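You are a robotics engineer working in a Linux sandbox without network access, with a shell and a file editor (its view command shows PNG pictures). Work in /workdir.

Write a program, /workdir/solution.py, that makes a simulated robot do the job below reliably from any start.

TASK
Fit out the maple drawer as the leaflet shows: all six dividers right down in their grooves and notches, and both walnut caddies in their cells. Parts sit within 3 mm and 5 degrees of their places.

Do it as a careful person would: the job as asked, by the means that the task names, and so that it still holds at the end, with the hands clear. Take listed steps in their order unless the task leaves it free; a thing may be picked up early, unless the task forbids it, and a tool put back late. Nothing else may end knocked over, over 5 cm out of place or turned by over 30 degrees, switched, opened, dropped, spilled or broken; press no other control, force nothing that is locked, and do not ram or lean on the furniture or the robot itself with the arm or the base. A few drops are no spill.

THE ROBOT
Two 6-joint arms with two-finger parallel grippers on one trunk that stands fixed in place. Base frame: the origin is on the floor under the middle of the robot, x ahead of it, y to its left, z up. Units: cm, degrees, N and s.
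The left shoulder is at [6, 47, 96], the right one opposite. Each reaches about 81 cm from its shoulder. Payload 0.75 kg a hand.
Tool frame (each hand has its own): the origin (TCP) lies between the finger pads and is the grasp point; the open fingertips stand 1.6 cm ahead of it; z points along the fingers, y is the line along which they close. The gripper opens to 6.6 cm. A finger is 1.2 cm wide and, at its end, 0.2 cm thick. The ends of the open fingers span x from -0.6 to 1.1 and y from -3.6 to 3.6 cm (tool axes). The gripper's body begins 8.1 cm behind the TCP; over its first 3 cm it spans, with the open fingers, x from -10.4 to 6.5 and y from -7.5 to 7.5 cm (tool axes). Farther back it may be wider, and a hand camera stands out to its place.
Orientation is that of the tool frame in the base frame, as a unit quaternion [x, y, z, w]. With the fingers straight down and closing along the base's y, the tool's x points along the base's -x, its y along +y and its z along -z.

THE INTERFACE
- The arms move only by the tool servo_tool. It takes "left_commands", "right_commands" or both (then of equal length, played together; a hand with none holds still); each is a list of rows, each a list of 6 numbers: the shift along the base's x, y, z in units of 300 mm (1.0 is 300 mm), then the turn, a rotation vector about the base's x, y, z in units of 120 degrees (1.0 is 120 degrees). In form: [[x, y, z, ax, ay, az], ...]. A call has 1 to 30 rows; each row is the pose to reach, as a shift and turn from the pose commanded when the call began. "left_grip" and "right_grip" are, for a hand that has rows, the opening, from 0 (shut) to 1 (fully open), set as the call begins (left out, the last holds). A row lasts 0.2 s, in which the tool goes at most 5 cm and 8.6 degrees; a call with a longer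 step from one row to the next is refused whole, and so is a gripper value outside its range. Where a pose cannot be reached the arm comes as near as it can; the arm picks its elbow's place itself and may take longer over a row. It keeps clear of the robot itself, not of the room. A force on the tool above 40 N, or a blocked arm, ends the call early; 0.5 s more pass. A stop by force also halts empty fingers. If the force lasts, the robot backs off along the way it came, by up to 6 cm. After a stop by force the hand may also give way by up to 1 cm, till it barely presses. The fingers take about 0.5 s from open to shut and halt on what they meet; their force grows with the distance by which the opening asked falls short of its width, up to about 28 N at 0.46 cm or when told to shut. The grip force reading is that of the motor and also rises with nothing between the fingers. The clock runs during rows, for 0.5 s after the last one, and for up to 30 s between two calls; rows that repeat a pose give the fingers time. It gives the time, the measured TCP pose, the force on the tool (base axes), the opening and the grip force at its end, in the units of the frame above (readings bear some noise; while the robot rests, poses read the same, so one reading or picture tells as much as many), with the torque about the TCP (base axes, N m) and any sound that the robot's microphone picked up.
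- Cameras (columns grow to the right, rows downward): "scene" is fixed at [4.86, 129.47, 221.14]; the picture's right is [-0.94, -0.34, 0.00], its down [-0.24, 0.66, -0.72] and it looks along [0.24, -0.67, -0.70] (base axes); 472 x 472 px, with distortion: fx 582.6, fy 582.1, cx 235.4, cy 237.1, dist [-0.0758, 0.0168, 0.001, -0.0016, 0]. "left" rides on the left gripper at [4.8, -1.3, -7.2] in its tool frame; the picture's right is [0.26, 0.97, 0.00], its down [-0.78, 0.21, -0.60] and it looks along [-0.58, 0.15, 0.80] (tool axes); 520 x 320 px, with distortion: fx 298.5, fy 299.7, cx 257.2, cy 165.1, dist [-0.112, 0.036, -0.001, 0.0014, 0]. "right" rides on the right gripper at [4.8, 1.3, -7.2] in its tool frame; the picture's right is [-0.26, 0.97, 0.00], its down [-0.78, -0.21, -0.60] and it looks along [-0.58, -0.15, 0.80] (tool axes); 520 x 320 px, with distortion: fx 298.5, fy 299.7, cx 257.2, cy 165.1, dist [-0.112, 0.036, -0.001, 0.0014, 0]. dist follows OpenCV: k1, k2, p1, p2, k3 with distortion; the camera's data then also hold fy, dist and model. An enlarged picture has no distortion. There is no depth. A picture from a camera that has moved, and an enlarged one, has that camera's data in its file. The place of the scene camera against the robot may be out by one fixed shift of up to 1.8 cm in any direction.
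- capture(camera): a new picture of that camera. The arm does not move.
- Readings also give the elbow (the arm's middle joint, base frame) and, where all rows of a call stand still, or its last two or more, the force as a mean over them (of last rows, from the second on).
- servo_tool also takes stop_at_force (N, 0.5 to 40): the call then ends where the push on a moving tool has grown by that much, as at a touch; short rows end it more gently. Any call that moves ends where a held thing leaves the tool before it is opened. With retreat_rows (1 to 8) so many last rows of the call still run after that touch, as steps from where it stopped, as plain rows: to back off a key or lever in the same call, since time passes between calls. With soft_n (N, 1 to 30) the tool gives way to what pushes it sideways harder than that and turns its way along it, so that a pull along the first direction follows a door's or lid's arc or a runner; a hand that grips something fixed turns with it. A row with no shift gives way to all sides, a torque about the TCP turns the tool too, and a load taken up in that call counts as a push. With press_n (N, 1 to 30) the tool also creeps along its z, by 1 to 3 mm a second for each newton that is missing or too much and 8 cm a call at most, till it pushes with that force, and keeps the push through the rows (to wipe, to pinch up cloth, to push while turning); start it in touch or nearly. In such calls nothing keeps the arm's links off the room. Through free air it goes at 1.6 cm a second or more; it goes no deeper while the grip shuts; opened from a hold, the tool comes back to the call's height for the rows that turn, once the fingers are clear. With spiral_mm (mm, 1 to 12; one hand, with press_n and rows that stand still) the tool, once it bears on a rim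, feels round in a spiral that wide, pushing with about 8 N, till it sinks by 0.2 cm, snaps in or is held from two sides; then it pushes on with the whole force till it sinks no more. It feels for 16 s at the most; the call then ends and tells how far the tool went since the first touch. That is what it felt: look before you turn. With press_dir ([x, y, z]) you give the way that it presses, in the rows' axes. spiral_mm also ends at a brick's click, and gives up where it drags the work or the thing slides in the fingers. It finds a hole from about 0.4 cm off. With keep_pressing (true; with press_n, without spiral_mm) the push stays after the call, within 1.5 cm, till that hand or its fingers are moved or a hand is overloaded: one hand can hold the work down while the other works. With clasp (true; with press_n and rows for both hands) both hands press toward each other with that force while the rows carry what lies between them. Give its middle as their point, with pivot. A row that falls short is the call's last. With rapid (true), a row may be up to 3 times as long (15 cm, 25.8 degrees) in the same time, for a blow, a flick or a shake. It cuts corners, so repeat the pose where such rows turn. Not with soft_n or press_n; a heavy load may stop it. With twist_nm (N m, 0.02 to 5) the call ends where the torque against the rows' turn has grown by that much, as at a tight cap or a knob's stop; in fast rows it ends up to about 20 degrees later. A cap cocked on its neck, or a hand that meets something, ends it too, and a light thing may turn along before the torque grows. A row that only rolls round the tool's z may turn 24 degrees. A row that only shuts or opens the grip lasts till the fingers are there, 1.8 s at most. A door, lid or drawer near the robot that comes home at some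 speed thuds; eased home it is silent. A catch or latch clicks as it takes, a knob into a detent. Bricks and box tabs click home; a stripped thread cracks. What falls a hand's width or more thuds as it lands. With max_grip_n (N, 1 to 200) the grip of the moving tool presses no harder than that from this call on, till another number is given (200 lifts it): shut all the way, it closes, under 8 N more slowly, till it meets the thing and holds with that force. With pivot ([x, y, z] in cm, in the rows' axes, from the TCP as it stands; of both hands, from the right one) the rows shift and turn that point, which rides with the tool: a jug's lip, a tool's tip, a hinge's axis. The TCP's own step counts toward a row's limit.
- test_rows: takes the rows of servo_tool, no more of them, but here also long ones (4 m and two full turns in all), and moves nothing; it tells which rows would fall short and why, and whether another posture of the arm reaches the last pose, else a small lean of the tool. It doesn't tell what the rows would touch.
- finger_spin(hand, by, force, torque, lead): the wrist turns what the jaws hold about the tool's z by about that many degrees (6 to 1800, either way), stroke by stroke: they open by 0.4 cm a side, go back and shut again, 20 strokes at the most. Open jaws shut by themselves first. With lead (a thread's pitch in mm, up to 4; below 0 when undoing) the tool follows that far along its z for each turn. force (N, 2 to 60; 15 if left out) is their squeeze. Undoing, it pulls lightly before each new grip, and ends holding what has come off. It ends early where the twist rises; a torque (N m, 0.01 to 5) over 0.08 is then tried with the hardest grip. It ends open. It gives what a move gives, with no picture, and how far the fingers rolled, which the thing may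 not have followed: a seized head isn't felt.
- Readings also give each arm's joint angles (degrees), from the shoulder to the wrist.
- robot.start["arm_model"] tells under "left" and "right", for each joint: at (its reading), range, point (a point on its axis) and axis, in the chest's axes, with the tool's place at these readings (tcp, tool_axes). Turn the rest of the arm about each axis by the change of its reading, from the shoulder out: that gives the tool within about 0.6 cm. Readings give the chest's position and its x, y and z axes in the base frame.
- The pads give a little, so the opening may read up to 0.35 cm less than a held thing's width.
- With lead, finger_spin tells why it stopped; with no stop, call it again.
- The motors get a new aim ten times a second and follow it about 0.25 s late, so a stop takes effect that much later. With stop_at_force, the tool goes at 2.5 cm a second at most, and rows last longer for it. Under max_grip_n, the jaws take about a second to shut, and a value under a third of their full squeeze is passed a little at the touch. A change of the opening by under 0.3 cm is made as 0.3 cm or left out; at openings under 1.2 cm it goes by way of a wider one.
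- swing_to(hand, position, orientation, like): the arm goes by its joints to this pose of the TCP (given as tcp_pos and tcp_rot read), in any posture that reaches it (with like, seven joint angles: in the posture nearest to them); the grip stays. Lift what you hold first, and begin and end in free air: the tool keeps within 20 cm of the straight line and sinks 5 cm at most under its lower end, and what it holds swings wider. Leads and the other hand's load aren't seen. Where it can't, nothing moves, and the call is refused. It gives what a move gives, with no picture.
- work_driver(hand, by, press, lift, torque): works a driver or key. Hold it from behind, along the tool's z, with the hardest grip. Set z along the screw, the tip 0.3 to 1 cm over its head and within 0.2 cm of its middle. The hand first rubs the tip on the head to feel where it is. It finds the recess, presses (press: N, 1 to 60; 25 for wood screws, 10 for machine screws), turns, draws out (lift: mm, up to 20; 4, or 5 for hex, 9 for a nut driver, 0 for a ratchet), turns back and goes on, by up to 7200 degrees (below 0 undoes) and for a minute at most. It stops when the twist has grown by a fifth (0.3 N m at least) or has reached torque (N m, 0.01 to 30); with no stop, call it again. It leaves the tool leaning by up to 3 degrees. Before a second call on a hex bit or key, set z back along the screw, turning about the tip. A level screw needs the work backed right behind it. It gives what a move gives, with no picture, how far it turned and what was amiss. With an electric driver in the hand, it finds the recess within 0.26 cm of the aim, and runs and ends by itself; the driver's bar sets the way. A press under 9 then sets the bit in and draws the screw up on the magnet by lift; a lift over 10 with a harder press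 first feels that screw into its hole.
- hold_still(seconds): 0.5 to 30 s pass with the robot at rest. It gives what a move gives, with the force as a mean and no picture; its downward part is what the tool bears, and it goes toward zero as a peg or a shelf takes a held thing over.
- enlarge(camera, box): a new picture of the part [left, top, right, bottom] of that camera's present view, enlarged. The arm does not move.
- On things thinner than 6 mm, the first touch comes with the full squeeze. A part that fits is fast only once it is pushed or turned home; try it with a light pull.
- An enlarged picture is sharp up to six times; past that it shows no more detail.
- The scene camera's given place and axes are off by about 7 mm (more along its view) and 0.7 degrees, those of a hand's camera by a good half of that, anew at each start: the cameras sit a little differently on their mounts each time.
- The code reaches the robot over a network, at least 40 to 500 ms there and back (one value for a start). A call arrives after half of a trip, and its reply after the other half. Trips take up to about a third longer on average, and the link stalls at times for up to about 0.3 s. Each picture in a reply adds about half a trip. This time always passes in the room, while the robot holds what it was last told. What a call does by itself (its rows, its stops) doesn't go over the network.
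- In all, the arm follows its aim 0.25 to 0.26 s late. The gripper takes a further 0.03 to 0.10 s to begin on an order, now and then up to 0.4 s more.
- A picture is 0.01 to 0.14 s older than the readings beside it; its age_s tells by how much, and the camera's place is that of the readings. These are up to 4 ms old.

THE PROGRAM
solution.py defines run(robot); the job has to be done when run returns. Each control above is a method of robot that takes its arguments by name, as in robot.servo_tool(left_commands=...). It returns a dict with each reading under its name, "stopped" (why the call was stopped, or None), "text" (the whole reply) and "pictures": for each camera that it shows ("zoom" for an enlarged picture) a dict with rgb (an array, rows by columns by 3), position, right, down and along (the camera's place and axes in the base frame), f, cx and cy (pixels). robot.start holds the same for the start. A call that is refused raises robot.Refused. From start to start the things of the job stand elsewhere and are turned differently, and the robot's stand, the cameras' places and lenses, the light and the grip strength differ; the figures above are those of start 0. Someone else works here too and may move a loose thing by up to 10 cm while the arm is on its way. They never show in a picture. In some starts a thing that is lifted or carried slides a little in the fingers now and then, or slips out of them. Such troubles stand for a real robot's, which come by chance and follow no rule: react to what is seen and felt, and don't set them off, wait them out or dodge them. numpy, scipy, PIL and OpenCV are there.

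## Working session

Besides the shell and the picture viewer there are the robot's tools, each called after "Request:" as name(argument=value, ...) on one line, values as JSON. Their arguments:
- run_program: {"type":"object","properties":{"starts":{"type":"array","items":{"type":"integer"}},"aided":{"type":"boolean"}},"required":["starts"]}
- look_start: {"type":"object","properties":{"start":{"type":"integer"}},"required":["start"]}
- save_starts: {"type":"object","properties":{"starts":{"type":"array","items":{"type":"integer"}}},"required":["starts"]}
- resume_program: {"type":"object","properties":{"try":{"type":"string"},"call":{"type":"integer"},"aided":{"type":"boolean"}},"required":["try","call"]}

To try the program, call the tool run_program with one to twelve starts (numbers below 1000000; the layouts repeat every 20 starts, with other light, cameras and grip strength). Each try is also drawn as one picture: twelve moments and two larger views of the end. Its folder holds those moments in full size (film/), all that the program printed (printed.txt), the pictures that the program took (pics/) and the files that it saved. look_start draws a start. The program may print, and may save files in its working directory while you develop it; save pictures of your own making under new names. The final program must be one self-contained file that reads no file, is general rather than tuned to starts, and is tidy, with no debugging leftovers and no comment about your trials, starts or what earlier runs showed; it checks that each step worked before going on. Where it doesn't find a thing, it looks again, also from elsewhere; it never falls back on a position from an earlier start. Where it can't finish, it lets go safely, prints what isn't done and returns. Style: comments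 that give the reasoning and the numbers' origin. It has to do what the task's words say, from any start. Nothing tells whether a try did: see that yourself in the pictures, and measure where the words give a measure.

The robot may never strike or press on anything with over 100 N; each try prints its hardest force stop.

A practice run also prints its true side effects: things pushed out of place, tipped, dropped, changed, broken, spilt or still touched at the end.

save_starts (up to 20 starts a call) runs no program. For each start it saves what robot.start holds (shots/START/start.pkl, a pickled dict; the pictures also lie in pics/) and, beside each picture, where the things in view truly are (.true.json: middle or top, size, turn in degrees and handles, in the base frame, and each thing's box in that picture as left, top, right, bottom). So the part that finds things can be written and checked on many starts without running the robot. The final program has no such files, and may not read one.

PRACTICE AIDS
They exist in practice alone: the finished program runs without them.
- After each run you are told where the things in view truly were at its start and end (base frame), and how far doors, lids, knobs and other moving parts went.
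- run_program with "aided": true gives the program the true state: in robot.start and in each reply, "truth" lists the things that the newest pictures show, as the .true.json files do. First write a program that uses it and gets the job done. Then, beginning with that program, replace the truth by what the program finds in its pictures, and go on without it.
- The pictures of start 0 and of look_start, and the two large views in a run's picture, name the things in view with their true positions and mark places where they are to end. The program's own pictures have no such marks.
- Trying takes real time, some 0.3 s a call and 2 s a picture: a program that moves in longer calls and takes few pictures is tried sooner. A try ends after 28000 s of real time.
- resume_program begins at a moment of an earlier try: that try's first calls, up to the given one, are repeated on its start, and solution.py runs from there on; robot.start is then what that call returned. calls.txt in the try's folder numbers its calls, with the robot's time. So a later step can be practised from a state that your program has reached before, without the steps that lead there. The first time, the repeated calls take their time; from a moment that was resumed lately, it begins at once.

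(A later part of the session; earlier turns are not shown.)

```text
  look 307 call 564 right f273 blur 1 dra:0.70/30 two:0.65/61 fou:0.55/71 cro:0.64/50 cro:0.65/58 sho:0.62/11 sho:0.53/28 cad:0.81/77 cad!:0.86/7 0.2s
  look 308 call 566 left f273 blur 1 dra:0.80/57 two:0.73/55 fou:0.58/41 cro:0.67/43 cro:0.67/47 sho!:0.45/16 sho:0.68/22 cad:0.77/73 cad:0.80/99 0.3s
  look 309 call 568 right f273 blur 1 dra:0.72/29 two:0.69/37 fou:0.50/41 cro:0.58/46 cro:0.72/35 sho!:0.40/27 sho!:0.39/23 cad!:0.85/5 cad:0.80/61 0.2s
   review two-notch divider 3 [ 0.7   0.08 -0.24 -0.04 -0.63 -0.13]
   review four-notch divider 3 [ 0.52  0.04 -0.18 -0.04 -0.11 -0.04]
   review cross divider 3 [-0.31 -0.71  0.09 -0.77  0.06 -0.1 ]
   review cross divider 3 [-0.2  -0.08  0.18 -0.18  0.06  0.03]
   review short divider 1 [ 0.54 -0.48  0.27 -0.48  0.02  0.01]
   review short divider 2 [ 0.14  0.22  0.1  -0.25  0.02  0.1 ]
   review caddy 2 [-1.58  0.27 -0.73 -0.29  0.13 -0.23]
   review caddy 2 [-0.51 -0.32 -0.34  0.15  0.42 -0.67]
The drawer is fitted out.
real 1968 cpu 115 calls 571

start 16: the program ran to its end; ended at 1234 s after 660 calls; force stops 0; side effects: none; picture: runs/018_start16/film.png
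truly, at the start (base frame, cm): four-notch divider middle [41.5, 26.0, 77.7], turned 0.0 degrees; long two-notch divider middle [41.5, 31.5, 77.7], turned 0.0 degrees; cross divider middle [41.5, -19.0, 77.7], turned 0.0 degrees; short divider middle [41.5, -30.0, 77.7], turned 0.0 degrees; walnut caddy middle [33.2, 43.5, 78.0], turned -86.0 degrees; cross divider middle [41.5, -24.5, 77.7], turned 0.0 degrees; short divider middle [41.5, -35.5, 77.7], turned 0.0 degrees; walnut caddy middle [51.1, 40.4, 78.0], turned 100.0 degrees; maple drawer middle [41.5, 3.5, 78.4], turned -90.0 degrees; drawer kit board middle [41.5, 3.5, 75.2], turned -90.0 degrees
truly, at the end (base frame, cm): four-notch divider middle [37.4, 3.5, 78.3], turned -90.0 degrees; long two-notch divider middle [47.6, 3.5, 78.3], turned 90.0 degrees; cross divider middle [41.5, 8.6, 78.3], turned 0.0 degrees; short divider middle [33.9, 13.7, 78.3], turned 0.0 degrees; walnut caddy middle [50.9, 13.9, 78.6], turned -90.0 degrees; cross divider middle [41.5, -1.6, 78.3], turned 0.0 degrees; short divider middle [34.0, -6.7, 78.3], turned 0.0 degrees; walnut caddy middle [50.8, -6.9, 78.6], turned -90.0 degrees; purple t-shirt middle [58.7, -55.8, 78.4], its own corners (two of the hem, then the upper outer ends) [[59.5, -65.2, 74.3], [56.9, -54.8, 74.2], [71.6, -63.9, 75.2], [52.8, -62.7, 74.1]], the middle of its top edge [61.9, -44.8, 74.5], 12% lying open; polishing cloth middle [59.9, 57.5, 76.6], its own corners [[65.7, 65.1, 74.4], [61.5, 55.5, 74.2], [50.4, 64.9, 74.4], [70.0, 52.7, 75.1]], 21% lying open
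ne f2238 blur 0 dra:0.61/30 two:0.60/69 fou:0.68/8 cro:0.74/59 cro:0.83/20 cad!:0.70/5 cad:0.79/98 0.1s
  look 348 call 639 left f273 blur 1 dra:0.60/18 two:0.68/75 cro:0.56/25 cad:0.70/172 0.1s
@@ h   1.0 miss [ 0.2 -0.3 -0.9] lean 0.8 [0.53 4.62] [50.9, 13.9, 78.7] -90.0 0 [75.8, 81.5]
  look 349 call 644 right f778 blur 1 dra!:0.22/35 two:0.66/98 cro:0.67/50 cad:0.73/255 0.6s
  look 350 call 645 scene f2238 blur 0 dra:0.64/32 two:0.63/76 fou!:0.64/6 cro:0.76/59 cro:0.84/20 cad!:0.70/5 cad:0.73/152 0.1s
  look 351 call 646 left f273 blur 1 dra:0.76/12 two:0.74/26 cro:0.72/13 cro!:0.87/5 cad:0.68/178 0.1s
   left at [ 0.28  0.14 -0.25  0.26  0.35  0.25]
  look 352 call 648 left f273 blur 1 dra:0.56/17 two:0.66/67 fou!:0.29/51 cro:0.54/46 cro!:0.44/38 cad:0.75/65 sho!:0.35/26 cad:0.70/88 0.3s
  look 353 call 650 right f273 blur 1 dra:0.73/47 two:0.66/56 fou:0.61/35 cro:0.60/41 cro:0.60/43 sho!:0.48/25 cad:0.79/37 sho!:0.37/19 cad:0.70/54 0.3s
  look 354 call 652 left f273 blur 1 dra:0.87/37 two:0.76/46 fou:0.60/32 cro:0.72/36 cro:0.70/23 sho!:0.35/4 cad:0.75/47 sho:0.65/24 cad:0.77/60 0.2s
   review two-notch divider 3 [-0.4  -0.17  0.02  0.08  0.39  0.17]
   review four-notch divider 2 [0.23 0.02 0.15 0.01 0.12 0.02]
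   review cross divider 3 [ 0.03  0.25  0.06  0.09  0.05 -0.08]
   review cross divider 2 [ 0.03 -0.05  0.28 -0.22  0.01 -0.04]
   review short divider 1 [-0.08  0.17 -0.09  0.24  0.    0.01]
   review short divider 0 [ 0.28  0.17  0.04 -0.1   0.01  0.02]
  look 355 call 654 right f273 blur 1 dra:0.56/31 two:0.63/19 fou:0.57/76 cro:0.65/42 cro:0.59/45 sho!:0.49/27 cad!:0.87/4 0.2s
  look 356 call 656 left f273 blur 1 dra:0.64/42 two:0.79/24 fou:0.53/70 cro:0.68/43 cro:0.65/45 cad:0.73/83 sho:0.53/32 0.2s
  look 357 call 657 scene f916 blur 0 dra:0.75/38 two:0.65/58 fou:0.55/50 cro:0.74/49 cro:0.69/50 cad:0.78/93 sho:0.60/13 cad:0.77/64 0.2s
   colour 45 [34.24 -7.57 78.87] [-0.36  1.11  0.03]
   colour 44 [34.12 -7.58 78.85] [-1.94  4.18 -0.74]
   colour 45 [34.23 -7.54 78.85] [-0.23  3.17  0.62]
   colour 44 [34.24 -7.55 78.94] [0.53 1.73 0.29]
   edges 26 3 of 3 [34.13 -7.73 78.51] xyz [-0.92 -0.19  1.37] [22. 23. 25. 17. 15. 13. 25. 18. 15. 13. 25. 16. 14. 16. 26. 17. 14. 16. 22. 24. 24. 22. 23.]
   truth [34.0, -6.7, 78.3] 0.0 1 [75.8, 80.8] rec 13 drawer [41.71  2.57 75.37]
   review caddy 3 [-0.35 -0.33 -0.33  0.11  0.43  0.3 ]
   review caddy 3 [ 0.21  0.11 -0.22  0.23  0.36  0.22]
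The drawer is fitted out.
real 2609 cpu 181 calls 660

start 19: the program ran to its end; ended at 1315 s after 628 calls; force stops 0; side effects: none; picture: runs/018_start19/film.png
truly, at the start (base frame, cm): four-notch divider middle [36.5, 31.0, 77.7], turned 0.0 degrees; long two-notch divider middle [36.5, 36.5, 77.7], turned 0.0 degrees; cross divider middle [36.5, -14.0, 77.7], turned 0.0 degrees; short divider middle [36.5, -25.0, 77.7], turned 0.0 degrees; walnut caddy middle [27.1, 44.0, 78.0], turned -94.0 degrees; cross divider middle [36.5, -19.5, 77.7], turned 0.0 degrees; short divider middle [36.5, -30.5, 77.7], turned 0.0 degrees; walnut caddy middle [46.1, 46.4, 78.0], turned -105.0 degrees; maple drawer middle [36.5, 8.5, 78.4], turned -90.0 degrees; drawer kit board middle [36.5, 8.5, 75.2], turned -90.0 degrees; drawer leaflet middle [70.3, 14.3, 87.3], turned -105.0 degrees; polishing cloth middle [54.9, 62.5, 76.6], its own corners [[60.7, 70.1, 74.4], [56.5, 60.5, 74.2], [45.4, 69.9, 74.4], [65.0, 57.7, 75.1]], 21% lying open
truly, at the end (base frame, cm): four-notch divider middle [32.4, 8.5, 78.3], turned -90.0 degrees; long two-notch divider middle [42.7, 8.5, 78.3], turned -90.0 degrees; cross divider middle [36.6, 13.6, 78.3], turned 0.0 degrees; short divider middle [29.0, 18.7, 78.3], turned 0.0 degrees; walnut caddy middle [45.8, -2.0, 78.6], turned 90.0 degrees; cross divider middle [36.6, 3.4, 78.3], turned 0.0 degrees; short divider middle [29.0, -1.7, 78.3], turned 0.0 degrees; walnut caddy middle [46.0, 18.7, 78.6], turned -90.0 degrees; purple t-shirt middle [53.7, -50.8, 78.4], its own corners (two of the hem, then the upper outer ends) [[54.5, -60.2, 74.3], [51.9, -49.8, 74.2], [66.6, -58.9, 75.2], [47.8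, -57.7, 74.1]], the middle of its top edge [56.9, -39.8, 74.5], 12% lying open; polishing cloth middle [54.9, 62.5, 76.6], its own corners [[60.7, 70.1, 74.4], [56.5, 60.5, 74.2], [45.4, 69.9, 74.4], [65.0, 57.7, 75.1]], 21% lying open
28  0.09 -0.31 -0.06  0.06 -0.08]
   review cross divider 3 [ 0.2  -0.25  0.15 -0.36  0.13 -0.03]
   review cross divider 2 [ 0.05  0.06  0.27 -0.11 -0.02 -0.02]
   review short divider 0 [ 0.59 -0.29  0.39 -0.56  0.03  0.04]
  look 317 call 618 left f273 blur 1 dra:0.65/33 two:0.54/56 fou:0.52/74 cro:0.65/36 sho!:0.33/8 cad:0.74/87 cro:0.52/64 cad:0.74/60 0.3s
  look 318 call 620 left f273 blur 1 dra:0.84/45 two:0.82/36 fou!:0.38/28 cro:0.65/31 sho!:0.27/6 cad:0.77/78 cro:0.71/49 cad:0.75/44 0.3s
  look 319 call 621 scene f1746 blur 0 dra:0.73/21 two:0.87/30 fou:0.65/25 cro!:0.86/2 sho!:0.41/3 cad:0.70/27 cro:0.83/30 cad:0.75/48 0.1s
   colour 42 [29.8  17.82 78.03] [-4.42  2.72 -1.39]
   colour 42 [29.68 17.8  78.07] [-6.41  6.15 -2.79]
   colour 41 [29.68 17.83 78.03] [-5.27  6.18 -2.92]
   colour 41 [29.52 17.87 78.13] [-4.56 -0.41  0.03]
   edges 16 2 of 3 [29.43 17.9  78.04] xyz [-1.19 -0.04  0.19] [15. 15. 16. 12.  8. -9. 10. 10. 11.  4.  9.  9.  9. -0. 15. 15. 12. 11. 16. -7. 15. 15. 14.]
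   truth [29.0, 18.7, 78.3] 0.0 0 [75.8, 80.8] rec 11 drawer [36.85  7.78 75.03]
  look 320 call 623 right f273 blur 1 dra:0.81/39 two:0.80/45 fou:0.72/52 cro:0.72/19 sho:0.83/9 cad:0.72/51 cro:0.68/22 cad:0.72/36 0.2s
   colour 39 [29.83 17.87 78.14] [-3.47  1.54 -0.09]
   colour 38 [29.73 17.89 78.17] [-4.28  2.43  0.42]
   colour 38 [29.83 17.88 78.23] [-4.59  0.71 -0.33]
   colour 37 [29.78 17.94 78.22] [-4.08  2.84  1.4 ]
   edges 19 2 of 4 [29.38 17.95 78.11] xyz [-1.25  0.24  0.05] [19. 18. 18. 16. 14. 15. 19. 12. 17. 16. 19. 12. 14. 14. 19. 12. 13. 15. 18. 19. 18. 19. 18.]
   truth [29.0, 18.7, 78.3] 0.0 0 [75.8, 80.8] rec 12 drawer [36.85  7.79 75.03]
  look 321 call 625 right f273 blur 1 dra:0.83/38 two:0.77/52 fou:0.73/64 cro:0.76/35 sho:0.76/17 cad:0.70/13 cro:0.72/38 cad:0.74/58 0.2s
   colour 41 [29.78 17.9  78.11] [-4.41  0.56  0.81]
   colour 41 [29.82 17.82 78.1 ] [-4.71  2.48  0.19]
   colour 42 [29.89 17.89 78.18] [-3.82  0.15 -0.06]
   colour 41 [29.92 17.9  78.25] [-3.5  -1.07  0.64]
   edges 27 3 of 5 [29.36 17.95 78.11] xyz [-1.18  0.15  0.1 ] [26. 23. 25. 20. 18. 22. 26. 20. 19. 21. 26. 20. 17. 20. 27. 20. 22. 22. 26. 25. 23. 25. 24.]
   truth [29.0, 18.7, 78.3] 0.0 0 [75.8, 80.8] rec 13 drawer [36.85  7.79 75.03]
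   review short divider 2 [-0.24  0.47  0.05 -0.16  0.03  0.14]
   review caddy 3 [-0.54 -0.47 -0.13  0.2  -0.26 -0.5 ]
   review caddy 3 [ 0.69 -0.7  -0.32  0.05  0.44  0.13]
The drawer is fitted out.
real 2632 cpu 149 calls 628

start 21: the program ran to its end; ended at 1062 s after 569 calls; force stops 0; side effects: none; picture: runs/018_start21/film.png
truly, at the start (base frame, cm): four-notch divider middle [41.5, 21.0, 77.7], turned 0.0 degrees; long two-notch divider middle [41.5, 26.5, 77.7], turned 0.0 degrees; cross divider middle [41.5, -24.0, 77.7], turned 0.0 degrees; short divider middle [41.5, -35.0, 77.7], turned 0.0 degrees; walnut caddy middle [33.3, 36.6, 78.0], turned 150.0 degrees; cross divider middle [41.5, -29.5, 77.7], turned 0.0 degrees; short divider middle [41.5, -40.5, 77.7], turned 0.0 degrees; walnut caddy middle [57.2, 36.0, 78.0], turned -149.0 degrees; maple drawer middle [41.5, -1.5, 78.4], turned -90.0 degrees; drawer kit board middle [41.5, -1.5, 75.2], turned -90.0 degrees; drawer leaflet middle [76.2, -0.2, 87.3], turned -72.0 degrees
truly, at the end (base frame, cm): four-notch divider middle [37.4, -1.5, 78.3], turned -90.0 degrees; long two-notch divider middle [47.6, -1.5, 78.3], turned 90.0 degrees; cross divider middle [41.5, 3.6, 78.3], turned 0.0 degrees; short divider middle [42.5, -1.5, 78.3], turned -50.0 degrees; walnut caddy middle [33.3, 36.6, 78.0], turned 150.0 degrees; cross divider middle [41.5, -6.6, 78.3], turned 0.0 degrees; short divider middle [41.5, -40.5, 77.7], turned 0.0 degrees; walnut caddy middle [57.2, 36.0, 78.0], turned -149.0 degrees; purple t-shirt middle [58.7, -60.8, 78.4], its own corners (two of the hem, then the upper outer ends) [[59.5, -70.2, 74.3], [56.9, -59.8, 74.2],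 [71.6, -68.9, 75.2], [52.8, -67.7, 74.1]], the middle of its top edge [61.9, -49.8, 74.5], 12% lying open; polishing cloth middle [59.9, 52.5, 76.6], its own corners [[65.7, 60.1, 74.4], [61.5, 50.5, 74.2], [50.4, 59.9, 74.4], [70.0, 47.7, 75.1]], 21% lying open
 [ -2.6    4.17 129.35]
   colour 0 [ 66.21 -24.7   81.19] [101.24  18.33  73.99]
   colour 0 [ 65.19 -24.88  82.96] [  -4.21  -18.74 -134.7 ]
   colour 0 [ 69.31 -18.71  81.56] [ -0.2  -21.8   19.35]
   edges 30 3 of 5 [42.47 -0.31 79.22] xyz [  2.65  -0.44 -49.45] [   30.   -34.    20.    13.    25.    28.  -715.  -715.  -715.  -715.  -561.  -561.  -561.  -561. -1023. -1023. -1023. -1023.    30.    29.    21.    21.    13.]
   truth [42.5, -1.5, 78.3] -50.0 0 [75.8, 80.8] rec 39 drawer [41.29 -0.38 76.1 ]
short divider cost 0.3 left [-1.11  0.    4.07] [ 0.17  0.   -0.98] 0.6 [-7.6 10.2  0.6] 549
  look 271 call 553 left f273 blur 1 dra!:0.49/23 two:0.63/98 fou!:0.49/24 cro:0.55/32 cro:0.51/57 sho:0.64/57 0.5s
  look 272 call 555 left f273 blur 1 dra:0.79/23 two:0.64/95 fou!:0.35/20 cro!:0.44/26 cro!:0.46/45 sho!:0.20/53 0.2s
  look 273 call 556 left f273 blur 1 dra:0.85/21 two:0.62/95 fou!:0.44/20 cro!:0.46/26 cro:0.52/45 sho!:0.28/52 0.2s
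Trying again: the short divider is not where it was.
  look 274 call 558 left f273 blur 1 dra:0.65/21 two:0.65/52 fou!:0.45/79 cro:0.63/82 cro:0.74/38 0.2s
  look 275 call 560 right f273 blur 1 dra:0.83/21 two:0.76/39 fou:0.73/75 cro:0.73/43 cad!:0.86/1 cad:0.61/14 cro:0.80/52 0.1s
  look 276 call 561 scene f996 blur 0 dra:0.86/21 two!:0.49/33 fou:0.54/17 cro:0.51/39 cad:0.82/87 cad:0.53/8 cro:0.66/69 0.2s
   colour 28 [42.84 -0.52 79.41] [  8.49  -2.68 -50.16]
   colour 28 [42.52 -0.04 79.21] [  9.9   -6.98 -50.56]
   colour 28 [42.53 -0.08 79.16] [  8.23  -3.99 -49.9 ]
   colour 28 [42.7  -0.37 79.43] [  8.77  -6.07 -51.1 ]
   edges 24 3 of 3 [42.41 -0.38 79.25] xyz [  0.59  -0.05 -49.  ] [ 21. -40.  23.  13.  19.  16.  23.  15.  18.  16.  24.  13.  18.  17.  22.  13.  17.  16.  22.  22.  24.  22.  22.]
   truth [42.5, -1.5, 78.3] -50.0 0 [75.8, 80.8] rec 40 drawer [41.3  -0.39 76.11]
short divider cost 0.3 left [-1.11  0.    4.07] [ 0.17  0.   -0.98] 0.6 [-7.6 10.2  0.6] 561
  look 277 call 564 left f273 blur 1 dra:0.58/22 two:0.61/99 fou:0.58/42 cro!:0.49/31 cro!:0.50/55 sho:0.76/55 0.4s
  look 278 call 566 left f273 blur 1 dra:0.86/22 two:0.64/95 fou!:0.27/22 cro!:0.44/26 cro:0.57/43 sho!:0.21/53 0.2s
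  look 279 call 567 left f273 blur 1 dra:0.78/23 two:0.66/95 fou!:0.25/22 cro!:0.40/26 cro!:0.49/43 sho!:0.27/54 0.2s
Trying again: the short divider is not where it was.
Giving up: the short divider could not be put in its place.
Not in place: short divider, short divider, caddy, caddy.
real 2082 cpu 189 calls 569

start 23: the program ran to its end; ended at 1031 s after 648 calls; force stops 0; side effects: none; picture: runs/018_start23/film.png
truly, at the start (base frame, cm): four-notch divider middle [41.5, 21.0, 77.7], turned 0.0 degrees; long two-notch divider middle [41.5, 26.5, 77.7], turned 0.0 degrees; cross divider middle [41.5, -24.0, 77.7], turned 0.0 degrees; short divider middle [41.5, -35.0, 77.7], turned 0.0 degrees; walnut caddy middle [30.7, 36.8, 78.0], turned -89.0 degrees; cross divider middle [41.5, -29.5, 77.7], turned 0.0 degrees; short divider middle [41.5, -40.5, 77.7], turned 0.0 degrees; walnut caddy middle [51.2, 39.7, 78.0], turned 47.0 degrees; maple drawer middle [41.5, -1.5, 78.4], turned -90.0 degrees; drawer kit board middle [41.5, -1.5, 75.2], turned -90.0 degrees; drawer leaflet middle [70.4, -2.8, 87.3], turned -91.0 degrees
truly, at the end (base frame, cm): four-notch divider middle [37.4, -1.5, 78.3], turned -90.0 degrees; long two-notch divider middle [47.5, -1.5, 78.3], turned 90.0 degrees; cross divider middle [41.5, 3.6, 78.3], turned 0.0 degrees; short divider middle [33.9, 8.7, 78.3], turned 0.0 degrees; walnut caddy middle [50.7, 9.0, 78.6], turned 90.0 degrees; cross divider middle [41.5, -6.6, 78.3], turned 0.0 degrees; short divider middle [33.9, -11.6, 78.3], turned 0.0 degrees; walnut caddy middle [50.8, -11.9, 78.6], turned -90.0 degrees; purple t-shirt middle [58.7, -60.8, 78.4], its own corners (two of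 the hem, then the upper outer ends) [[59.5, -70.2, 74.3], [56.9, -59.8, 74.2], [71.6, -68.9, 75.2], [52.8, -67.7, 74.1]], the middle of its top edge [61.9, -49.8, 74.5], 12% lying open; polishing cloth middle [59.9, 52.5, 76.6], its own corners [[65.7, 60.1, 74.4], [61.5, 50.5, 74.2], [50.4, 59.9, 74.4], [70.0, 47.7, 75.1]], 21% lying open
:0.80/2 cad!:0.33/226 0.2s
@@ h  10.0 miss [0.4 0.5 1. ] lean -8.3 [0.46 4.55] [50.7, 8.9, 79.7] 90.0 1 [76.8, 82.6]
  look 343 call 625 right f769 blur 1 dra:0.85/26 two:0.70/24 fou!:0.58/3 cro:0.81/51 cad:0.66/127 0.3s
  look 344 call 626 scene f2885 blur 0 dra:0.60/56 two!:0.42/34 fou!:0.43/4 cro:0.61/22 cro!:0.29/15 sho!:0.87/1 cad!:0.00/40 cad:0.58/28 0.2s
  look 345 call 627 left f273 blur 1 dra:0.86/24 two:0.63/17 fou:0.63/9 cro:0.55/21 cro!:0.85/4 sho!:0.81/2 cad!:0.47/223 0.2s
@@ h   1.0 miss [ 0.6 -1.2 -0.1] lean -8.3 [0.48 4.53] [50.7, 8.8, 78.7] 90.0 1 [75.8, 81.6]
  look 346 call 629 right f776 blur 1 dra:0.76/26 two:0.66/26 fou!:0.58/3 cro:0.83/56 cad:0.64/130 0.3s
  look 347 call 630 scene f2916 blur 0 dra:0.61/57 two:0.52/33 fou!:0.38/6 cro:0.66/23 cro!:0.36/17 sho!:0.87/1 cad!:0.00/37 cad:0.59/33 0.2s
  look 348 call 631 left f273 blur 1 dra:0.85/24 two:0.59/19 fou!:0.45/9 cro:0.56/22 cro!:0.86/3 sho!:0.55/4 cad:0.56/227 0.2s
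@@ h   1.0 miss [ 0.   0.4 -0.8] lean -7.5 [0.39 4.57] [50.7, 9.0, 78.7] 90.0 1 [75.8, 81.5]
  look 349 call 636 right f776 blur 1 dra:0.83/33 two:0.80/38 fou!:0.30/3 cro:0.84/55 cad:0.66/229 0.4s
  look 350 call 637 scene f2916 blur 0 dra:0.65/63 two:0.54/38 fou!:0.45/5 cro:0.78/29 cro:0.58/27 sho!:0.80/2 cad!:0.45/55 cad:0.69/71 0.3s
  look 351 call 638 left f273 blur 1 dra:0.70/58 two:0.79/26 fou:0.52/57 cro:0.64/53 cro:0.75/27 sho!:0.45/28 cad:0.78/13 cad:0.70/201 0.4s
   left at [-0.74  0.53 -0.14 -0.21 -0.88 -0.06]
  look 352 call 640 left f273 blur 1 dra:0.61/39 two:0.68/56 fou:0.53/67 cro!:0.50/58 cro!:0.50/48 sho!:0.49/26 sho!:0.23/18 cad:0.86/10 cad:0.74/63 0.3s
  look 353 call 642 right f273 blur 1 dra:0.86/40 two:0.71/38 fou:0.52/30 cro:0.78/47 cro:0.66/55 sho:0.64/19 sho:0.75/14 cad:0.85/27 cad:0.79/57 0.1s
  look 354 call 644 left f273 blur 1 dra:0.71/32 two:0.63/79 fou!:0.48/44 cro:0.61/46 cro:0.68/50 sho!:0.27/31 sho:0.67/26 cad:0.78/67 cad:0.86/19 0.3s
   review two-notch divider 3 [ 0.62 -0.53 -0.11  0.06 -1.18 -0.01]
   review four-notch divider 2 [ 0.12  0.15 -0.16 -0.06 -0.16 -0.13]
   review cross divider 2 [-0.03  0.12  0.2   0.27  0.02 -0.02]
   review cross divider 2 [ 0.12 -0.24  0.47 -0.57 -0.01 -0.12]
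   review short divider 1 [ 0.47 -0.27  0.16 -0.58  0.03  0.14]
   review short divider 2 [-0.3   0.28  0.27 -0.66 -0.    0.05]
   review caddy 3 [-0.68 -0.49  0.05 -0.09 -0.1  -0.27]
   review caddy 3 [-0.78  0.51 -0.18 -0.24 -0.86 -0.05]
The drawer is fitted out.
real 2361 cpu 139 calls 648

start 25: the program ran to its end; ended at 1402 s after 808 calls; force stops 0; side effects: none; picture: runs/018_start25/film.png
truly, at the start (base frame, cm): four-notch divider middle [36.5, 21.0, 77.7], turned 0.0 degrees; long two-notch divider middle [36.5, 26.5, 77.7], turned 0.0 degrees; cross divider middle [36.5, -24.0, 77.7], turned 0.0 degrees; short divider middle [36.5, -35.0, 77.7], turned 0.0 degrees; walnut caddy middle [29.6, 40.7, 78.0], turned 136.0 degrees; cross divider middle [36.5, -29.5, 77.7], turned 0.0 degrees; short divider middle [36.5, -40.5, 77.7], turned 0.0 degrees; walnut caddy middle [48.1, 34.7, 78.0], turned -179.0 degrees; maple drawer middle [36.5, -1.5, 78.4], turned -90.0 degrees; drawer kit board middle [36.5, -1.5, 75.2], turned -90.0 degrees; drawer leaflet middle [66.7, 6.7, 87.3], turned -95.0 degrees
truly, at the end (base frame, cm): four-notch divider middle [32.4, -1.4, 78.3], turned -90.0 degrees; long two-notch divider middle [42.5, -1.5, 78.3], turned 90.0 degrees; cross divider middle [36.5, 3.7, 78.3], turned 0.0 degrees; short divider middle [28.9, 8.8, 78.3], turned 0.0 degrees; walnut caddy middle [45.9, 8.9, 78.6], turned 90.0 degrees; cross divider middle [36.5, -6.5, 78.3], turned 0.0 degrees; short divider middle [29.0, -11.6, 78.3], turned 1.0 degrees; walnut caddy middle [46.0, -11.8, 78.6], turned 90.0 degrees; purple t-shirt middle [53.7, -60.8, 78.4], its own corners (two of the hem, then the upper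 outer ends) [[54.5, -70.2, 74.3], [51.9, -59.8, 74.2], [66.6, -68.9, 75.2], [47.8, -67.7, 74.1]], the middle of its top edge [56.9, -49.8, 74.5], 12% lying open; polishing cloth middle [54.9, 52.5, 76.6], its own corners [[60.7, 60.1, 74.4], [56.5, 50.5, 74.2], [45.4, 59.9, 74.4], [65.0, 47.7, 75.1]], 21% lying open
0.29/59 fou:0.77/12 cro:0.52/44 sho:0.82/16 cad!:0.09/67 cad:0.84/58 cro:0.87/20 0.3s
  look 386 call 784 left f273 blur 1 dra:0.62/18 two:0.70/66 cro:0.83/20 cad:0.74/167 0.1s
@@ h   1.0 miss [0.8 1.7 1.1] lean -2.2 [0.59 4.54] [45.7, 9.0, 78.8] 90.0 1 [75.9, 81.6]
  look 387 call 786 right f700 blur 1 dra:0.71/23 two:0.77/98 cro:0.68/46 cad:0.78/141 0.1s
  look 388 call 787 scene f2890 blur 0 dra:0.84/39 two!:0.23/45 fou:0.81/13 cro:0.53/41 sho:0.83/18 cad!:0.14/95 cad:0.80/65 cro:0.87/22 0.3s
  look 389 call 788 left f273 blur 1 dra:0.71/24 two:0.68/79 cro:0.84/19 cad:0.72/172 0.1s
@@ h   1.0 miss [-1.2 -1.3 -0. ] lean 0.7 [0.63 4.63] [45.8, 8.8, 78.7] 90.0 1 [75.8, 81.6]
  look 390 call 790 right f705 blur 1 dra:0.71/22 two:0.77/99 cro:0.72/47 cad:0.76/132 0.1s
  look 391 call 791 scene f2888 blur 0 dra:0.84/38 two!:0.30/57 fou:0.74/12 cro!:0.48/44 sho:0.82/16 cad!:0.11/72 cad:0.83/58 cro:0.87/20 0.2s
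  look 392 call 792 left f273 blur 1 dra:0.69/24 two:0.73/71 cro:0.79/21 cad:0.67/170 0.1s
@@ h   1.0 miss [ 0.6 -0.1 -0.8] lean 0.5 [0.64 4.63] [45.9, 8.9, 78.7] 90.0 1 [75.8, 81.5]
  look 393 call 797 right f705 blur 1 dra:0.62/26 two:0.75/99 cro:0.68/49 cad:0.77/207 0.4s
  look 394 call 798 scene f2918 blur 0 dra:0.78/32 two!:0.25/51 fou:0.62/11 cro:0.51/39 sho:0.85/16 cad!:0.14/66 cad:0.81/54 cro:0.86/20 0.2s
  look 395 call 799 left f273 blur 1 dra:0.69/12 two:0.76/17 cro:0.79/12 cad:0.74/164 cro!:0.87/3 0.1s
   left at [ 0.73 -0.02 -0.73  0.13  0.37  0.08]
  look 396 call 801 left f273 blur 1 dra:0.65/29 two:0.77/64 fou:0.66/34 cro:0.65/57 sho:0.52/30 cad:0.73/93 cad:0.77/57 cro:0.68/40 sho:0.74/11 0.2s
  look 397 call 803 right f273 blur 1 dra:0.76/47 two:0.77/55 fou:0.53/40 cro:0.64/43 sho!:0.26/21 cad:0.80/49 cad:0.81/66 cro:0.64/43 sho:0.52/27 0.3s
  look 398 call 805 right f273 blur 1 dra:0.84/40 two:0.79/55 fou:0.71/62 cro:0.68/43 sho:0.57/19 cad:0.77/27 cad:0.73/54 cro:0.71/37 sho:0.51/16 0.2s
   review two-notch divider 3 [-0.   -0.15 -0.19  0.03 -0.23  0.05]
   review four-notch divider 3 [ 0.65 -0.01 -0.28 -0.03 -0.26  0.08]
   review cross divider 3 [-0.03 -0.16 -0.04 -0.73  0.16 -0.1 ]
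   review cross divider 3 [ 0.13 -0.13 -0.14 -0.54  0.03  0.06]
   review short divider 2 [ 0.15  0.11  0.07 -0.55  0.02  0.18]
   review short divider 3 [ 0.37  0.04 -0.   -0.75  0.    0.  ]
   review caddy 3 [ 0.78  0.01 -0.72 -0.17  0.82 -0.13]
   review caddy 3 [ 0.72 -0.04 -0.75  0.12  0.29  0.03]
The drawer is fitted out.
real 2958 cpu 226 calls 808

start 47: the program ran to its end; ended at 1790 s after 1002 calls; force stops 0; side effects: insert cross0 is still touched; picture: runs/018_start47/film.png
truly, at the start (base frame, cm): four-notch divider middle [41.5, 31.0, 77.7], turned 0.0 degrees; long two-notch divider middle [41.5, 36.5, 77.7], turned 0.0 degrees; cross divider middle [41.5, -14.0, 77.7], turned 0.0 degrees; short divider middle [41.5, -25.0, 77.7], turned 0.0 degrees; walnut caddy middle [34.8, 53.2, 77.9], turned 75.0 degrees; cross divider middle [41.5, -19.5, 77.7], turned 0.0 degrees; short divider middle [41.5, -30.5, 77.7], turned 0.0 degrees; walnut caddy middle [49.5, 48.6, 78.0], turned 16.0 degrees; maple drawer middle [41.5, 8.5, 78.4], turned -90.0 degrees; drawer kit board middle [41.5, 8.5, 75.2], turned -90.0 degrees; polishing cloth middle [59.9, 62.5, 76.6], its own corners [[65.7, 70.1, 74.4], [61.5, 60.5, 74.2], [50.4, 69.9, 74.4], [70.0, 57.7, 75.1]], 21% lying open
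truly, at the end (base frame, cm): four-notch divider middle [37.6, 8.4, 78.3], turned -90.0 degrees; long two-notch divider middle [47.8, 8.4, 78.3], turned -90.0 degrees; cross divider middle [41.7, 13.5, 80.8], turned -180.0 degrees; short divider middle [41.6, -25.1, 77.7], turned 0.0 degrees; walnut caddy middle [35.0, 53.8, 77.8], turned 79.0 degrees; cross divider middle [41.6, -19.6, 77.7], turned 0.0 degrees; short divider middle [41.6, -30.6, 77.7], turned 0.0 degrees; walnut caddy middle [49.6, 48.5, 78.0], turned 16.0 degrees; maple drawer middle [41.6, 8.4, 78.4], turned -90.0 degrees; drawer kit board middle [41.6, 8.4, 75.2], turned -90.0 degrees; drawer leaflet middle [74.2, 4.2, 87.3], turned -93.0 degrees
blur 1 dra:0.72/19 two:0.60/30 fou:0.56/59 cro:0.61/56 0.1s
@    6.0  7.0  1.8  0.8 | s  2.0 y -2.2 -1.6 d  4.9  6.5 -> s  0.8 y -1.6 -1.2 d  5.5  6.0 lean -4.6 [0.66 3.73] [41.7, 13.6, 83.5] -180.0 179 [81.0, 86.1]
  look 579 call 983 right f459 blur 0 dra:0.80/12 two!:0.50/26 fou:0.54/55 cad:0.67/13 cad:0.50/39 cro!:0.48/133 0.5s
  look 580 call 984 scene f1631 blur 0 dra:0.60/28 two:0.77/20 fou:0.68/109 cro:0.80/90 0.3s
  look 581 call 985 left f273 blur 1 dra:0.67/13 two:0.63/29 fou:0.73/99 cro:0.57/52 0.1s
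@   17.0 17.0  1.4  0.0 | s  0.8 y -1.9 -1.7 d 16.8 16.2 -> s  0.9 y -1.7 -1.4 d 17.0 16.4 lean -4.6 [0.67 3.74] [41.7, 13.6, 82.4] -180.0 179 [79.9, 85.0]
  look 582 call 987 right f466 blur 0 dra:0.63/23 two!:0.43/24 fou:0.59/53 cad!:0.40/8 cad:0.57/36 cro:0.62/107 0.6s
  look 583 call 988 scene f1656 blur 0 dra:0.53/29 two:0.85/15 fou:0.66/112 cro:0.80/76 0.1s
  look 584 call 989 left f273 blur 1 dra!:0.74/2 two:0.62/25 fou:0.68/96 cro!:0.46/49 0.1s
@   43.0 43.0  0.0  0.0 | s  1.5 y -2.5 -2.4 d 33.3 34.0 -> s  0.7 y -2.3 -2.7 d 32.8 32.8 lean -4.4 [0.71 3.69] [41.7, 13.5, 80.8] -180.0 180 [78.3, 83.3]
  look 585 call 991 right f463 blur 0 dra:0.71/24 two:0.54/25 fou:0.59/54 cad!:0.45/13 cad:0.57/37 cro:0.57/114 0.6s
  look 586 call 992 scene f1656 blur 0 dra:0.61/28 two:0.85/17 fou:0.70/112 cro:0.79/79 0.1s
  look 587 call 993 left f273 blur 1 dra!:0.84/1 two:0.69/29 fou:0.56/57 cro:0.53/48 0.1s
@   27.0 27.0  0.0  0.0 | s  0.7 y -1.8 -3.3 d 27.6 28.3 -> s -0.3 y -1.4 -2.1 d 28.2 27.2 lean -4.1 [0.74 3.68] [41.6, 13.6, 81.3] -180.0 180 [78.7, 83.8]
@   27.0 27.0  0.9  0.0 | s -0.0 y -1.8 -2.2 d 27.3 27.3 ->  lean -4.1 [0.74 3.68] 
@   27.0 27.0  1.1  1.0 | s  0.1 y -2.1 -2.1 d 26.7 26.9 ->  lean -4.1 [0.74 3.68] 
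@   27.0 27.0  1.2  2.0 | s  0.3 y -2.4 -1.9 d 26.4 26.8 ->  lean -4.1 [0.74 3.68] 
@   27.0 27.0  1.2  3.0 | s  0.1 y -3.1 -1.0 d 26.3 26.3 ->  lean -4.1 [0.74 3.68] 
@   27.0 27.0  1.3  3.6 | s  0.3 y -3.0 -0.9 d 26.4 26.7 ->  lean -4.1 [0.74 3.68] 
  look 588 call 1000 right f466 blur 0 dra:0.68/23 two:0.54/22 fou:0.59/49 cad!:0.41/9 cad:0.52/32 cro:0.60/109 0.5s
  look 589 call 1001 scene f1656 blur 0 dra:0.51/28 two:0.80/16 fou:0.68/112 cro:0.81/78 0.1s
  look 590 call 1002 left f273 blur 1 dra!:0.57/2 two:0.64/27 fou:0.55/53 cro:0.51/49 0.1s
@   43.0 43.0  1.3  0.0 | s  0.3 y -2.7 -2.9 d 32.2 32.7 -> s  1.1 y -2.6 -2.4 d 33.1 33.3 lean -4.0 [0.68 3.74] [41.7, 13.5, 80.8] -180.0 180 [78.3, 83.3]
CAPPED
real 4564 cpu 217 calls 1002

start 34: the program ran to its end; ended at 1104 s after 632 calls; force stops 0; side effects: none; picture: runs/018_start34/film.png
truly, at the start (base frame, cm): four-notch divider middle [36.5, 31.0, 77.7], turned 0.0 degrees; long two-notch divider middle [36.5, 36.5, 77.7], turned 0.0 degrees; cross divider middle [36.5, -14.0, 77.7], turned 0.0 degrees; short divider middle [36.5, -25.0, 77.7], turned 0.0 degrees; walnut caddy middle [32.7, 51.5, 78.0], turned -29.0 degrees; cross divider middle [36.5, -19.5, 77.7], turned 0.0 degrees; short divider middle [36.5, -30.5, 77.7], turned 0.0 degrees; walnut caddy middle [48.5, 45.2, 78.0], turned 22.0 degrees; maple drawer middle [36.5, 8.5, 78.4], turned -90.0 degrees; drawer kit board middle [36.5, 8.5, 75.2], turned -90.0 degrees; drawer leaflet middle [66.4, 18.9, 87.3], turned -90.0 degrees; polishing cloth middle [54.9, 62.5, 76.6], its own corners [[60.7, 70.1, 74.4], [56.5, 60.5, 74.2], [45.4, 69.9, 74.4], [65.0, 57.7, 75.1]], 21% lying open
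truly, at the end (base frame, cm): four-notch divider middle [32.4, 8.5, 78.3], turned -90.0 degrees; long two-notch divider middle [42.6, 8.5, 78.3], turned -90.0 degrees; cross divider middle [36.5, 13.6, 78.3], turned 0.0 degrees; short divider middle [29.0, 18.7, 78.3], turned 0.0 degrees; walnut caddy middle [45.7, 18.8, 78.6], turned -90.0 degrees; cross divider middle [36.5, 3.4, 78.3], turned 0.0 degrees; short divider middle [29.0, -1.7, 78.3], turned 0.0 degrees; walnut caddy middle [45.7, -1.9, 78.6], turned 91.0 degrees; purple t-shirt middle [53.7, -50.8, 78.4], its own corners (two of the hem, then the upper outer ends) [[54.5, -60.2, 74.3], [51.9, -49.8, 74.2], [66.6, -58.9, 75.2], [47.8, -57.7, 74.1]], the middle of its top edge [56.9, -39.8, 74.5], 12% lying open; polishing cloth middle [54.9, 62.5, 76.6], its own corners [[60.7, 70.1, 74.4], [56.5, 60.5, 74.2], [45.4, 69.9, 74.4], [65.0, 57.7, 75.1]], 21% lying open
61/53 cad:0.70/175 0.3s
  look 324 call 608 scene f2820 blur 0 dra:0.76/26 two:0.65/43 cro:0.79/51 cro:0.88/11 cad:0.71/87 cad!:0.56/3 0.1s
  look 325 call 609 left f273 blur 1 dra:0.54/8 two:0.77/91 cad!:0.50/226 0.2s
@@ h  43.0 miss [-0.4 -0.1 -0.2] lean -4.8 [0.63 4.7 ] [45.8, 18.8, 82.9] -90.0 0 [80.1, 85.7]
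  look 326 call 611 right f603 blur 1 dra:0.70/23 two:0.82/103 cro:0.62/76 cad:0.72/113 0.3s
  look 327 call 612 scene f2850 blur 0 dra:0.75/26 two:0.64/55 fou!:0.80/3 cro:0.82/51 cro:0.86/20 cad:0.59/55 cad:0.82/41 0.1s
  look 328 call 613 left f273 blur 1 dra:0.67/14 two:0.77/93 cro:0.65/27 cad:0.62/194 0.1s
@@ h  10.0 miss [ 0.2 -1.5 -0.4] lean -4.2 [0.57 4.76] [45.9, 18.8, 79.6] -90.0 0 [76.8, 82.5]
  look 329 call 615 right f625 blur 1 dra:0.62/26 two:0.80/110 cro:0.58/71 cad:0.59/119 0.3s
  look 330 call 616 scene f2823 blur 0 dra:0.74/27 two:0.69/59 fou!:0.79/6 cro:0.77/53 cro:0.87/24 cad:0.70/53 cad:0.82/41 0.1s
  look 331 call 617 left f273 blur 1 dra:0.54/23 two:0.62/101 cro:0.78/26 cad:0.67/125 0.1s
@@ h   1.0 miss [-1.6 -0.  -0.3] lean -4.4 [0.59 4.68] [45.7, 18.8, 78.7] -90.0 1 [75.8, 81.5]
  look 332 call 622 right f625 blur 1 dra:0.69/25 two:0.81/108 cro:0.60/72 cad:0.66/189 0.3s
  look 333 call 623 scene f2823 blur 0 dra:0.72/28 two:0.73/58 fou!:0.72/7 cro:0.78/53 cro:0.84/23 cad:0.70/96 cad:0.82/43 0.1s
  look 334 call 624 left f273 blur 1 dra:0.75/14 two:0.60/58 cro:0.76/14 cro:0.87/8 cad:0.67/179 0.1s
   left at [-1.37  0.05 -0.27  0.14  0.4   0.24]
  look 335 call 626 left f273 blur 1 dra:0.74/35 two:0.68/70 fou:0.62/41 cro:0.74/52 cro:0.63/36 sho:0.52/27 sho:0.76/13 cad:0.77/88 cad:0.73/35 0.1s
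  look 336 call 628 right f273 blur 1 dra:0.72/26 two:0.74/65 fou:0.68/57 cro:0.73/47 cro:0.70/66 sho:0.68/14 cad:0.83/60 cad:0.83/75 0.1s
  look 337 call 630 left f273 blur 1 dra:0.68/30 two:0.64/56 fou:0.69/62 cro:0.61/56 cro:0.67/47 sho!:0.43/32 sho:0.74/21 cad:0.72/83 cad:0.66/29 0.3s
   review two-notch divider 3 [ 0.48 -0.07 -0.24 -0.   -0.81 -0.02]
   review four-notch divider 3 [-0.28  0.38 -0.01 -0.02  0.5   0.  ]
   review cross divider 3 [-0.04 -0.36  0.04 -0.42  0.01 -0.1 ]
   review cross divider 3 [-0.16 -0.46  0.05 -0.41 -0.02 -0.01]
   review short divider 1 [-0.02 -0.01 -0.   -0.44  0.01  0.  ]
   review short divider 3 [-0.26  0.5   0.16 -0.17 -0.01  0.05]
   review caddy 3 [-1.17  0.01 -0.23  0.02 -0.06  0.61]
   review caddy 3 [-1.43 -0.02 -0.24  0.1   0.43  0.21]
The drawer is fitted out.
real 2343 cpu 115 calls 632

start 35: the program ran to its end; ended at 951 s after 488 calls; force stops 0; side effects: none; picture: runs/018_start35/film.png
truly, at the start (base frame, cm): four-notch divider middle [36.5, 21.0, 77.7], turned 0.0 degrees; long two-notch divider middle [36.5, 26.5, 77.7], turned 0.0 degrees; cross divider middle [36.5, -24.0, 77.7], turned 0.0 degrees; short divider middle [36.5, -35.0, 77.7], turned 0.0 degrees; walnut caddy middle [31.5, 42.2, 78.0], turned 12.0 degrees; cross divider middle [36.5, -29.5, 77.7], turned 0.0 degrees; short divider middle [36.5, -40.5, 77.7], turned 0.0 degrees; walnut caddy middle [47.7, 34.7, 78.0], turned -18.0 degrees; maple drawer middle [36.5, -1.5, 78.4], turned -90.0 degrees; drawer kit board middle [36.5, -1.5, 75.2], turned -90.0 degrees; drawer leaflet middle [67.7, -1.3, 87.3], turned -90.0 degrees
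truly, at the end (base frame, cm): four-notch divider middle [32.3, -1.5, 78.3], turned -90.0 degrees; long two-notch divider middle [42.5, -1.5, 78.3], turned 90.0 degrees; cross divider middle [36.5, 3.6, 78.3], turned 0.0 degrees; short divider middle [28.9, 8.7, 78.3], turned 0.0 degrees; walnut caddy middle [45.8, 8.9, 78.6], turned 90.0 degrees; cross divider middle [36.4, -6.6, 78.3], turned 0.0 degrees; short divider middle [28.9, -11.7, 78.3], turned 0.0 degrees; walnut caddy middle [45.8, -11.8, 78.6], turned 91.0 degrees; purple t-shirt middle [53.7, -60.8, 78.4], its own corners (two of the hem, then the upper outer ends) [[54.5, -70.2, 74.3], [51.9, -59.8, 74.2], [66.6, -68.9, 75.2], [47.8, -67.7, 74.1]], the middle of its top edge [56.9, -49.8, 74.5], 12% lying open; polishing cloth middle [54.9, 52.5, 76.6], its own corners [[60.7, 60.1, 74.4], [56.5, 50.5, 74.2], [45.4, 59.9, 74.4], [65.0, 47.7, 75.1]], 21% lying open
70 fou!:0.78/6 cro:0.82/83 cro!:0.87/2 sho:0.82/10 cad:0.73/109 0.1s
  look 243 call 464 left f273 blur 1 dra:0.70/10 two:0.77/72 cro!:0.86/3 cad:0.75/214 0.1s
@@ h  43.0 miss [-0.5 -0.1 -0.2] lean -4.4 [-0.22  4.63] [45.7, 8.9, 82.9] 90.0 0 [80.1, 85.7]
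  look 244 call 466 right f659 blur 1 dra:0.83/24 two:0.85/73 cro:0.85/46 cad:0.67/159 0.3s
  look 245 call 467 scene f2877 blur 0 dra:0.70/34 two:0.72/83 fou:0.66/22 cro:0.81/86 cro:0.85/21 sho:0.81/12 cad:0.69/102 cad:0.84/30 0.1s
  look 246 call 468 left f273 blur 1 dra:0.68/17 two:0.79/100 cro:0.78/26 cad:0.72/151 0.1s
@@ h  10.0 miss [-1.9  0.9 -1.4] lean -4.0 [-0.2   4.62] [45.7, 8.9, 79.5] 90.0 0 [76.6, 82.3]
  look 247 call 470 right f682 blur 1 dra:0.79/23 two:0.83/77 cro:0.85/48 sho!:0.43/2 cad:0.70/113 0.3s
  look 248 call 471 scene f2905 blur 0 dra:0.69/35 two:0.71/86 fou:0.64/26 cro:0.83/86 cro:0.85/24 sho:0.85/11 cad:0.70/101 cad:0.84/41 0.2s
  look 249 call 472 left f273 blur 1 dra:0.66/26 two:0.78/102 cro:0.74/29 cad:0.68/157 0.1s
@@ h   1.0 miss [-0.6  0.9 -0.8] lean -4.0 [-0.19  4.61] [45.8, 8.9, 78.6] 90.0 0 [75.8, 81.4]
  look 250 call 477 right f677 blur 1 dra:0.82/24 two:0.82/76 cro:0.87/46 sho!:0.86/2 cad:0.72/187 0.3s
  look 251 call 478 scene f2875 blur 0 dra:0.68/34 two:0.73/84 fou:0.68/23 cro:0.81/87 cro:0.86/26 sho:0.83/12 cad:0.73/167 cad:0.84/46 0.2s
  look 252 call 479 left f273 blur 1 dra:0.65/11 two:0.79/55 cro:0.81/14 cro:0.87/9 cad:0.71/192 0.1s
   left at [-1.11  0.95 -0.8  -0.13  1.11  0.68]
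  look 253 call 481 left f273 blur 1 dra:0.81/22 two:0.70/44 fou:0.69/77 cro:0.79/55 cro:0.71/48 sho:0.69/38 sho:0.72/24 cad:0.81/59 cad:0.78/66 0.2s
  look 254 call 483 right f273 blur 1 dra:0.81/40 two:0.82/64 fou:0.75/55 cro:0.71/37 cro:0.75/44 sho:0.60/19 sho:0.87/8 cad:0.81/62 cad:0.78/33 0.1s
  look 255 call 485 right f273 blur 1 dra:0.68/34 two:0.80/42 fou:0.70/70 cro:0.73/57 cro:0.70/50 sho:0.57/30 sho:0.53/11 cad:0.75/94 0.1s
   review two-notch divider 3 [-0.   -0.33 -0.16  0.1  -0.34  0.15]
   review four-notch divider 3 [-0.92 -0.41 -0.32  0.04  0.77  0.03]
   review cross divider 3 [-0.2  -0.04 -0.06  0.1   0.03  0.03]
   review cross divider 3 [-0.17 -0.41 -0.31 -0.41  0.03  0.07]
   review short divider 3 [-0.38 -0.19  0.12 -0.88  0.02 -0.06]
   review short divider 3 [-0.17  0.03 -0.07 -0.31  0.01  0.01]
   review caddy 2 [-0.55  0.14 -0.44 -0.01  0.28  0.48]
   review caddy 3 [-1.05  0.89 -0.72 -0.12  1.01  0.64]
The drawer is fitted out.
real 1990 cpu 98 calls 488

start 57: the program ran to its end; ended at 1571 s after 1002 calls; force stops 0; side effects: insert stub0 is still touched; picture: runs/018_start57/film.png
truly, at the start (base frame, cm): four-notch divider middle [41.5, 36.0, 77.7], turned 0.0 degrees; long two-notch divider middle [41.5, 41.5, 77.7], turned 0.0 degrees; cross divider middle [41.5, -9.0, 77.7], turned 0.0 degrees; short divider middle [41.5, -20.0, 77.7], turned 0.0 degrees; walnut caddy middle [37.1, 57.4, 78.0], turned -34.0 degrees; cross divider middle [41.5, -14.5, 77.7], turned 0.0 degrees; short divider middle [41.5, -25.5, 77.7], turned 0.0 degrees; walnut caddy middle [53.1, 52.4, 78.0], turned -96.0 degrees; maple drawer middle [41.5, 13.5, 78.4], turned -90.0 degrees; drawer kit board middle [41.5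, 13.5, 75.2], turned -90.0 degrees; drawer leaflet middle [71.8, 22.0, 87.3], turned -82.0 degrees
truly, at the end (base frame, cm): four-notch divider middle [37.4, 13.5, 78.3], turned -90.0 degrees; long two-notch divider middle [47.6, 13.4, 78.3], turned -90.0 degrees; cross divider middle [41.5, 18.5, 78.3], turned 0.0 degrees; short divider middle [34.7, 23.7, 88.6], turned 179.0 degrees; walnut caddy middle [37.1, 57.4, 78.0], turned -34.0 degrees; cross divider middle [41.5, 8.3, 78.3], turned 0.0 degrees; short divider middle [41.5, -25.5, 77.7], turned 0.0 degrees; walnut caddy middle [53.1, 52.4, 78.0], turned -95.0 degrees; maple drawer middle [41.5, 13.4, 78.4], turned -90.0 degrees; drawer kit board middle [41.5, 13.5, 75.2], turned -90.0 degrees; drawer leaflet middle [71.8, 22.0, 87.3], turned -82.0 degrees
3 24.6  80.04] xyz [179.79  19.23 179.92] [22. -1. 17.  9. 23. 18. 18. 15. 23. 16. 18. 14. 23. 17. 16. 10. 25. 18. 23. 24. 24. 24. 23.]
   truth [34.4, 23.6, 79.9] 180.0 159 [75.8, 84.0] rec 42 drawer [39.9  14.47 75.2 ]
short divider cost 18.5 left [0.6  0.   0.77] [0.26 0.   0.97] 0.6 None 977
  look 542 call 979 left f273 blur 1 dra:0.84/30 two:0.65/41 fou:0.67/52 cro!:0.44/53 cro:0.87/10 cad:0.68/8 sho:0.70/50 0.5s
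  look 543 call 981 left f273 blur 1 dra:0.84/39 two:0.72/44 fou:0.62/55 cro!:0.50/45 sho!:0.41/53 0.2s
  look 544 call 982 left f273 blur 0 dra:0.83/41 two:0.71/45 fou:0.59/56 cro!:0.47/45 sho!:0.40/50 0.2s
Trying again: the short divider is not where it was.
  look 545 call 984 left f273 blur 1 dra:0.59/16 two!:0.36/35 fou!:0.46/53 cro!:0.49/78 cro!:0.04/2 cad:0.81/88 cad:0.68/35 0.2s
  look 546 call 986 left f273 blur 1 dra:0.86/39 two:0.74/24 fou:0.62/40 cro:0.71/34 cro:0.59/24 sho:0.78/40 0.1s
  look 547 call 987 scene f1960 blur 0 dra:0.86/29 two:0.81/16 fou:0.57/33 cro:0.68/21 0.1s
   colour 28 [33.75 24.64 80.46] [ -0.61 -10.76  -4.49]
   colour 26 [33.31 24.66 80.26] [ -1.36 -12.04  -2.02]
   colour 26 [33.26 24.7  80.42] [ -0.65 -17.87  -0.5 ]
   colour 26 [33.25 24.64 80.23] [ -0.57 -13.88  -1.72]
   edges 25 3 of 3 [32.72 24.61 79.99] xyz [-179.3    21.18 -179.51] [20.  4.  8.  5.  9.  2. 13.  9. 24.  6. 12.  9. 22. 11. 14.  8. 23.  8. 24. 24. 25. 22. 11.]
   truth [34.4, 23.6, 79.9] 180.0 159 [75.8, 84.0] rec 43 drawer [39.89 14.48 75.19]
short divider cost 18.5 left [0.6  0.   0.77] [0.26 0.   0.97] 0.6 None 987
  look 548 call 989 left f273 blur 1 dra:0.84/32 two:0.66/37 fou:0.69/52 cro!:0.49/46 cro:0.87/10 cad:0.79/8 sho:0.70/62 0.5s
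  look 549 call 991 left f273 blur 1 dra:0.85/41 two:0.72/43 fou:0.66/52 cro:0.54/43 cro!:0.87/1 sho!:0.47/45 0.2s
  look 550 call 992 left f273 blur 0 dra:0.84/43 two:0.68/43 fou:0.66/52 cro:0.50/43 cro!:0.87/1 sho:0.51/45 0.1s
   opening 0.48 [-2.36 -0.25 -0.85  0.26  0.38 -0.29]
  look 551 call 1000 right f882 blur 3 dra:0.74/26 fou:0.68/19 cad:0.86/11 sho:0.84/169 0.3s
  look 552 call 1001 scene f2890 blur 0 dra:0.81/48 two:0.83/29 fou:0.79/20 cro:0.77/48 cro:0.77/10 sho!:0.58/4 0.1s
  look 553 call 1002 left f273 blur 1 dra!:0.85/7 two:0.68/15 fou:0.54/67 cro!:0.42/28 cro:0.62/24 cad!:0.52/5 sho:0.65/39 0.2s
short divider cost 10.2 right [-0.31  0.    4.26] [-0.64  0.   -0.77] 0.6 [1.  0.  0.6] 1002
   rendezvous 6.353232960860024 4131 [43.87 12.52 94.65]
CAPPED
real 3710 cpu 321 calls 1002
```

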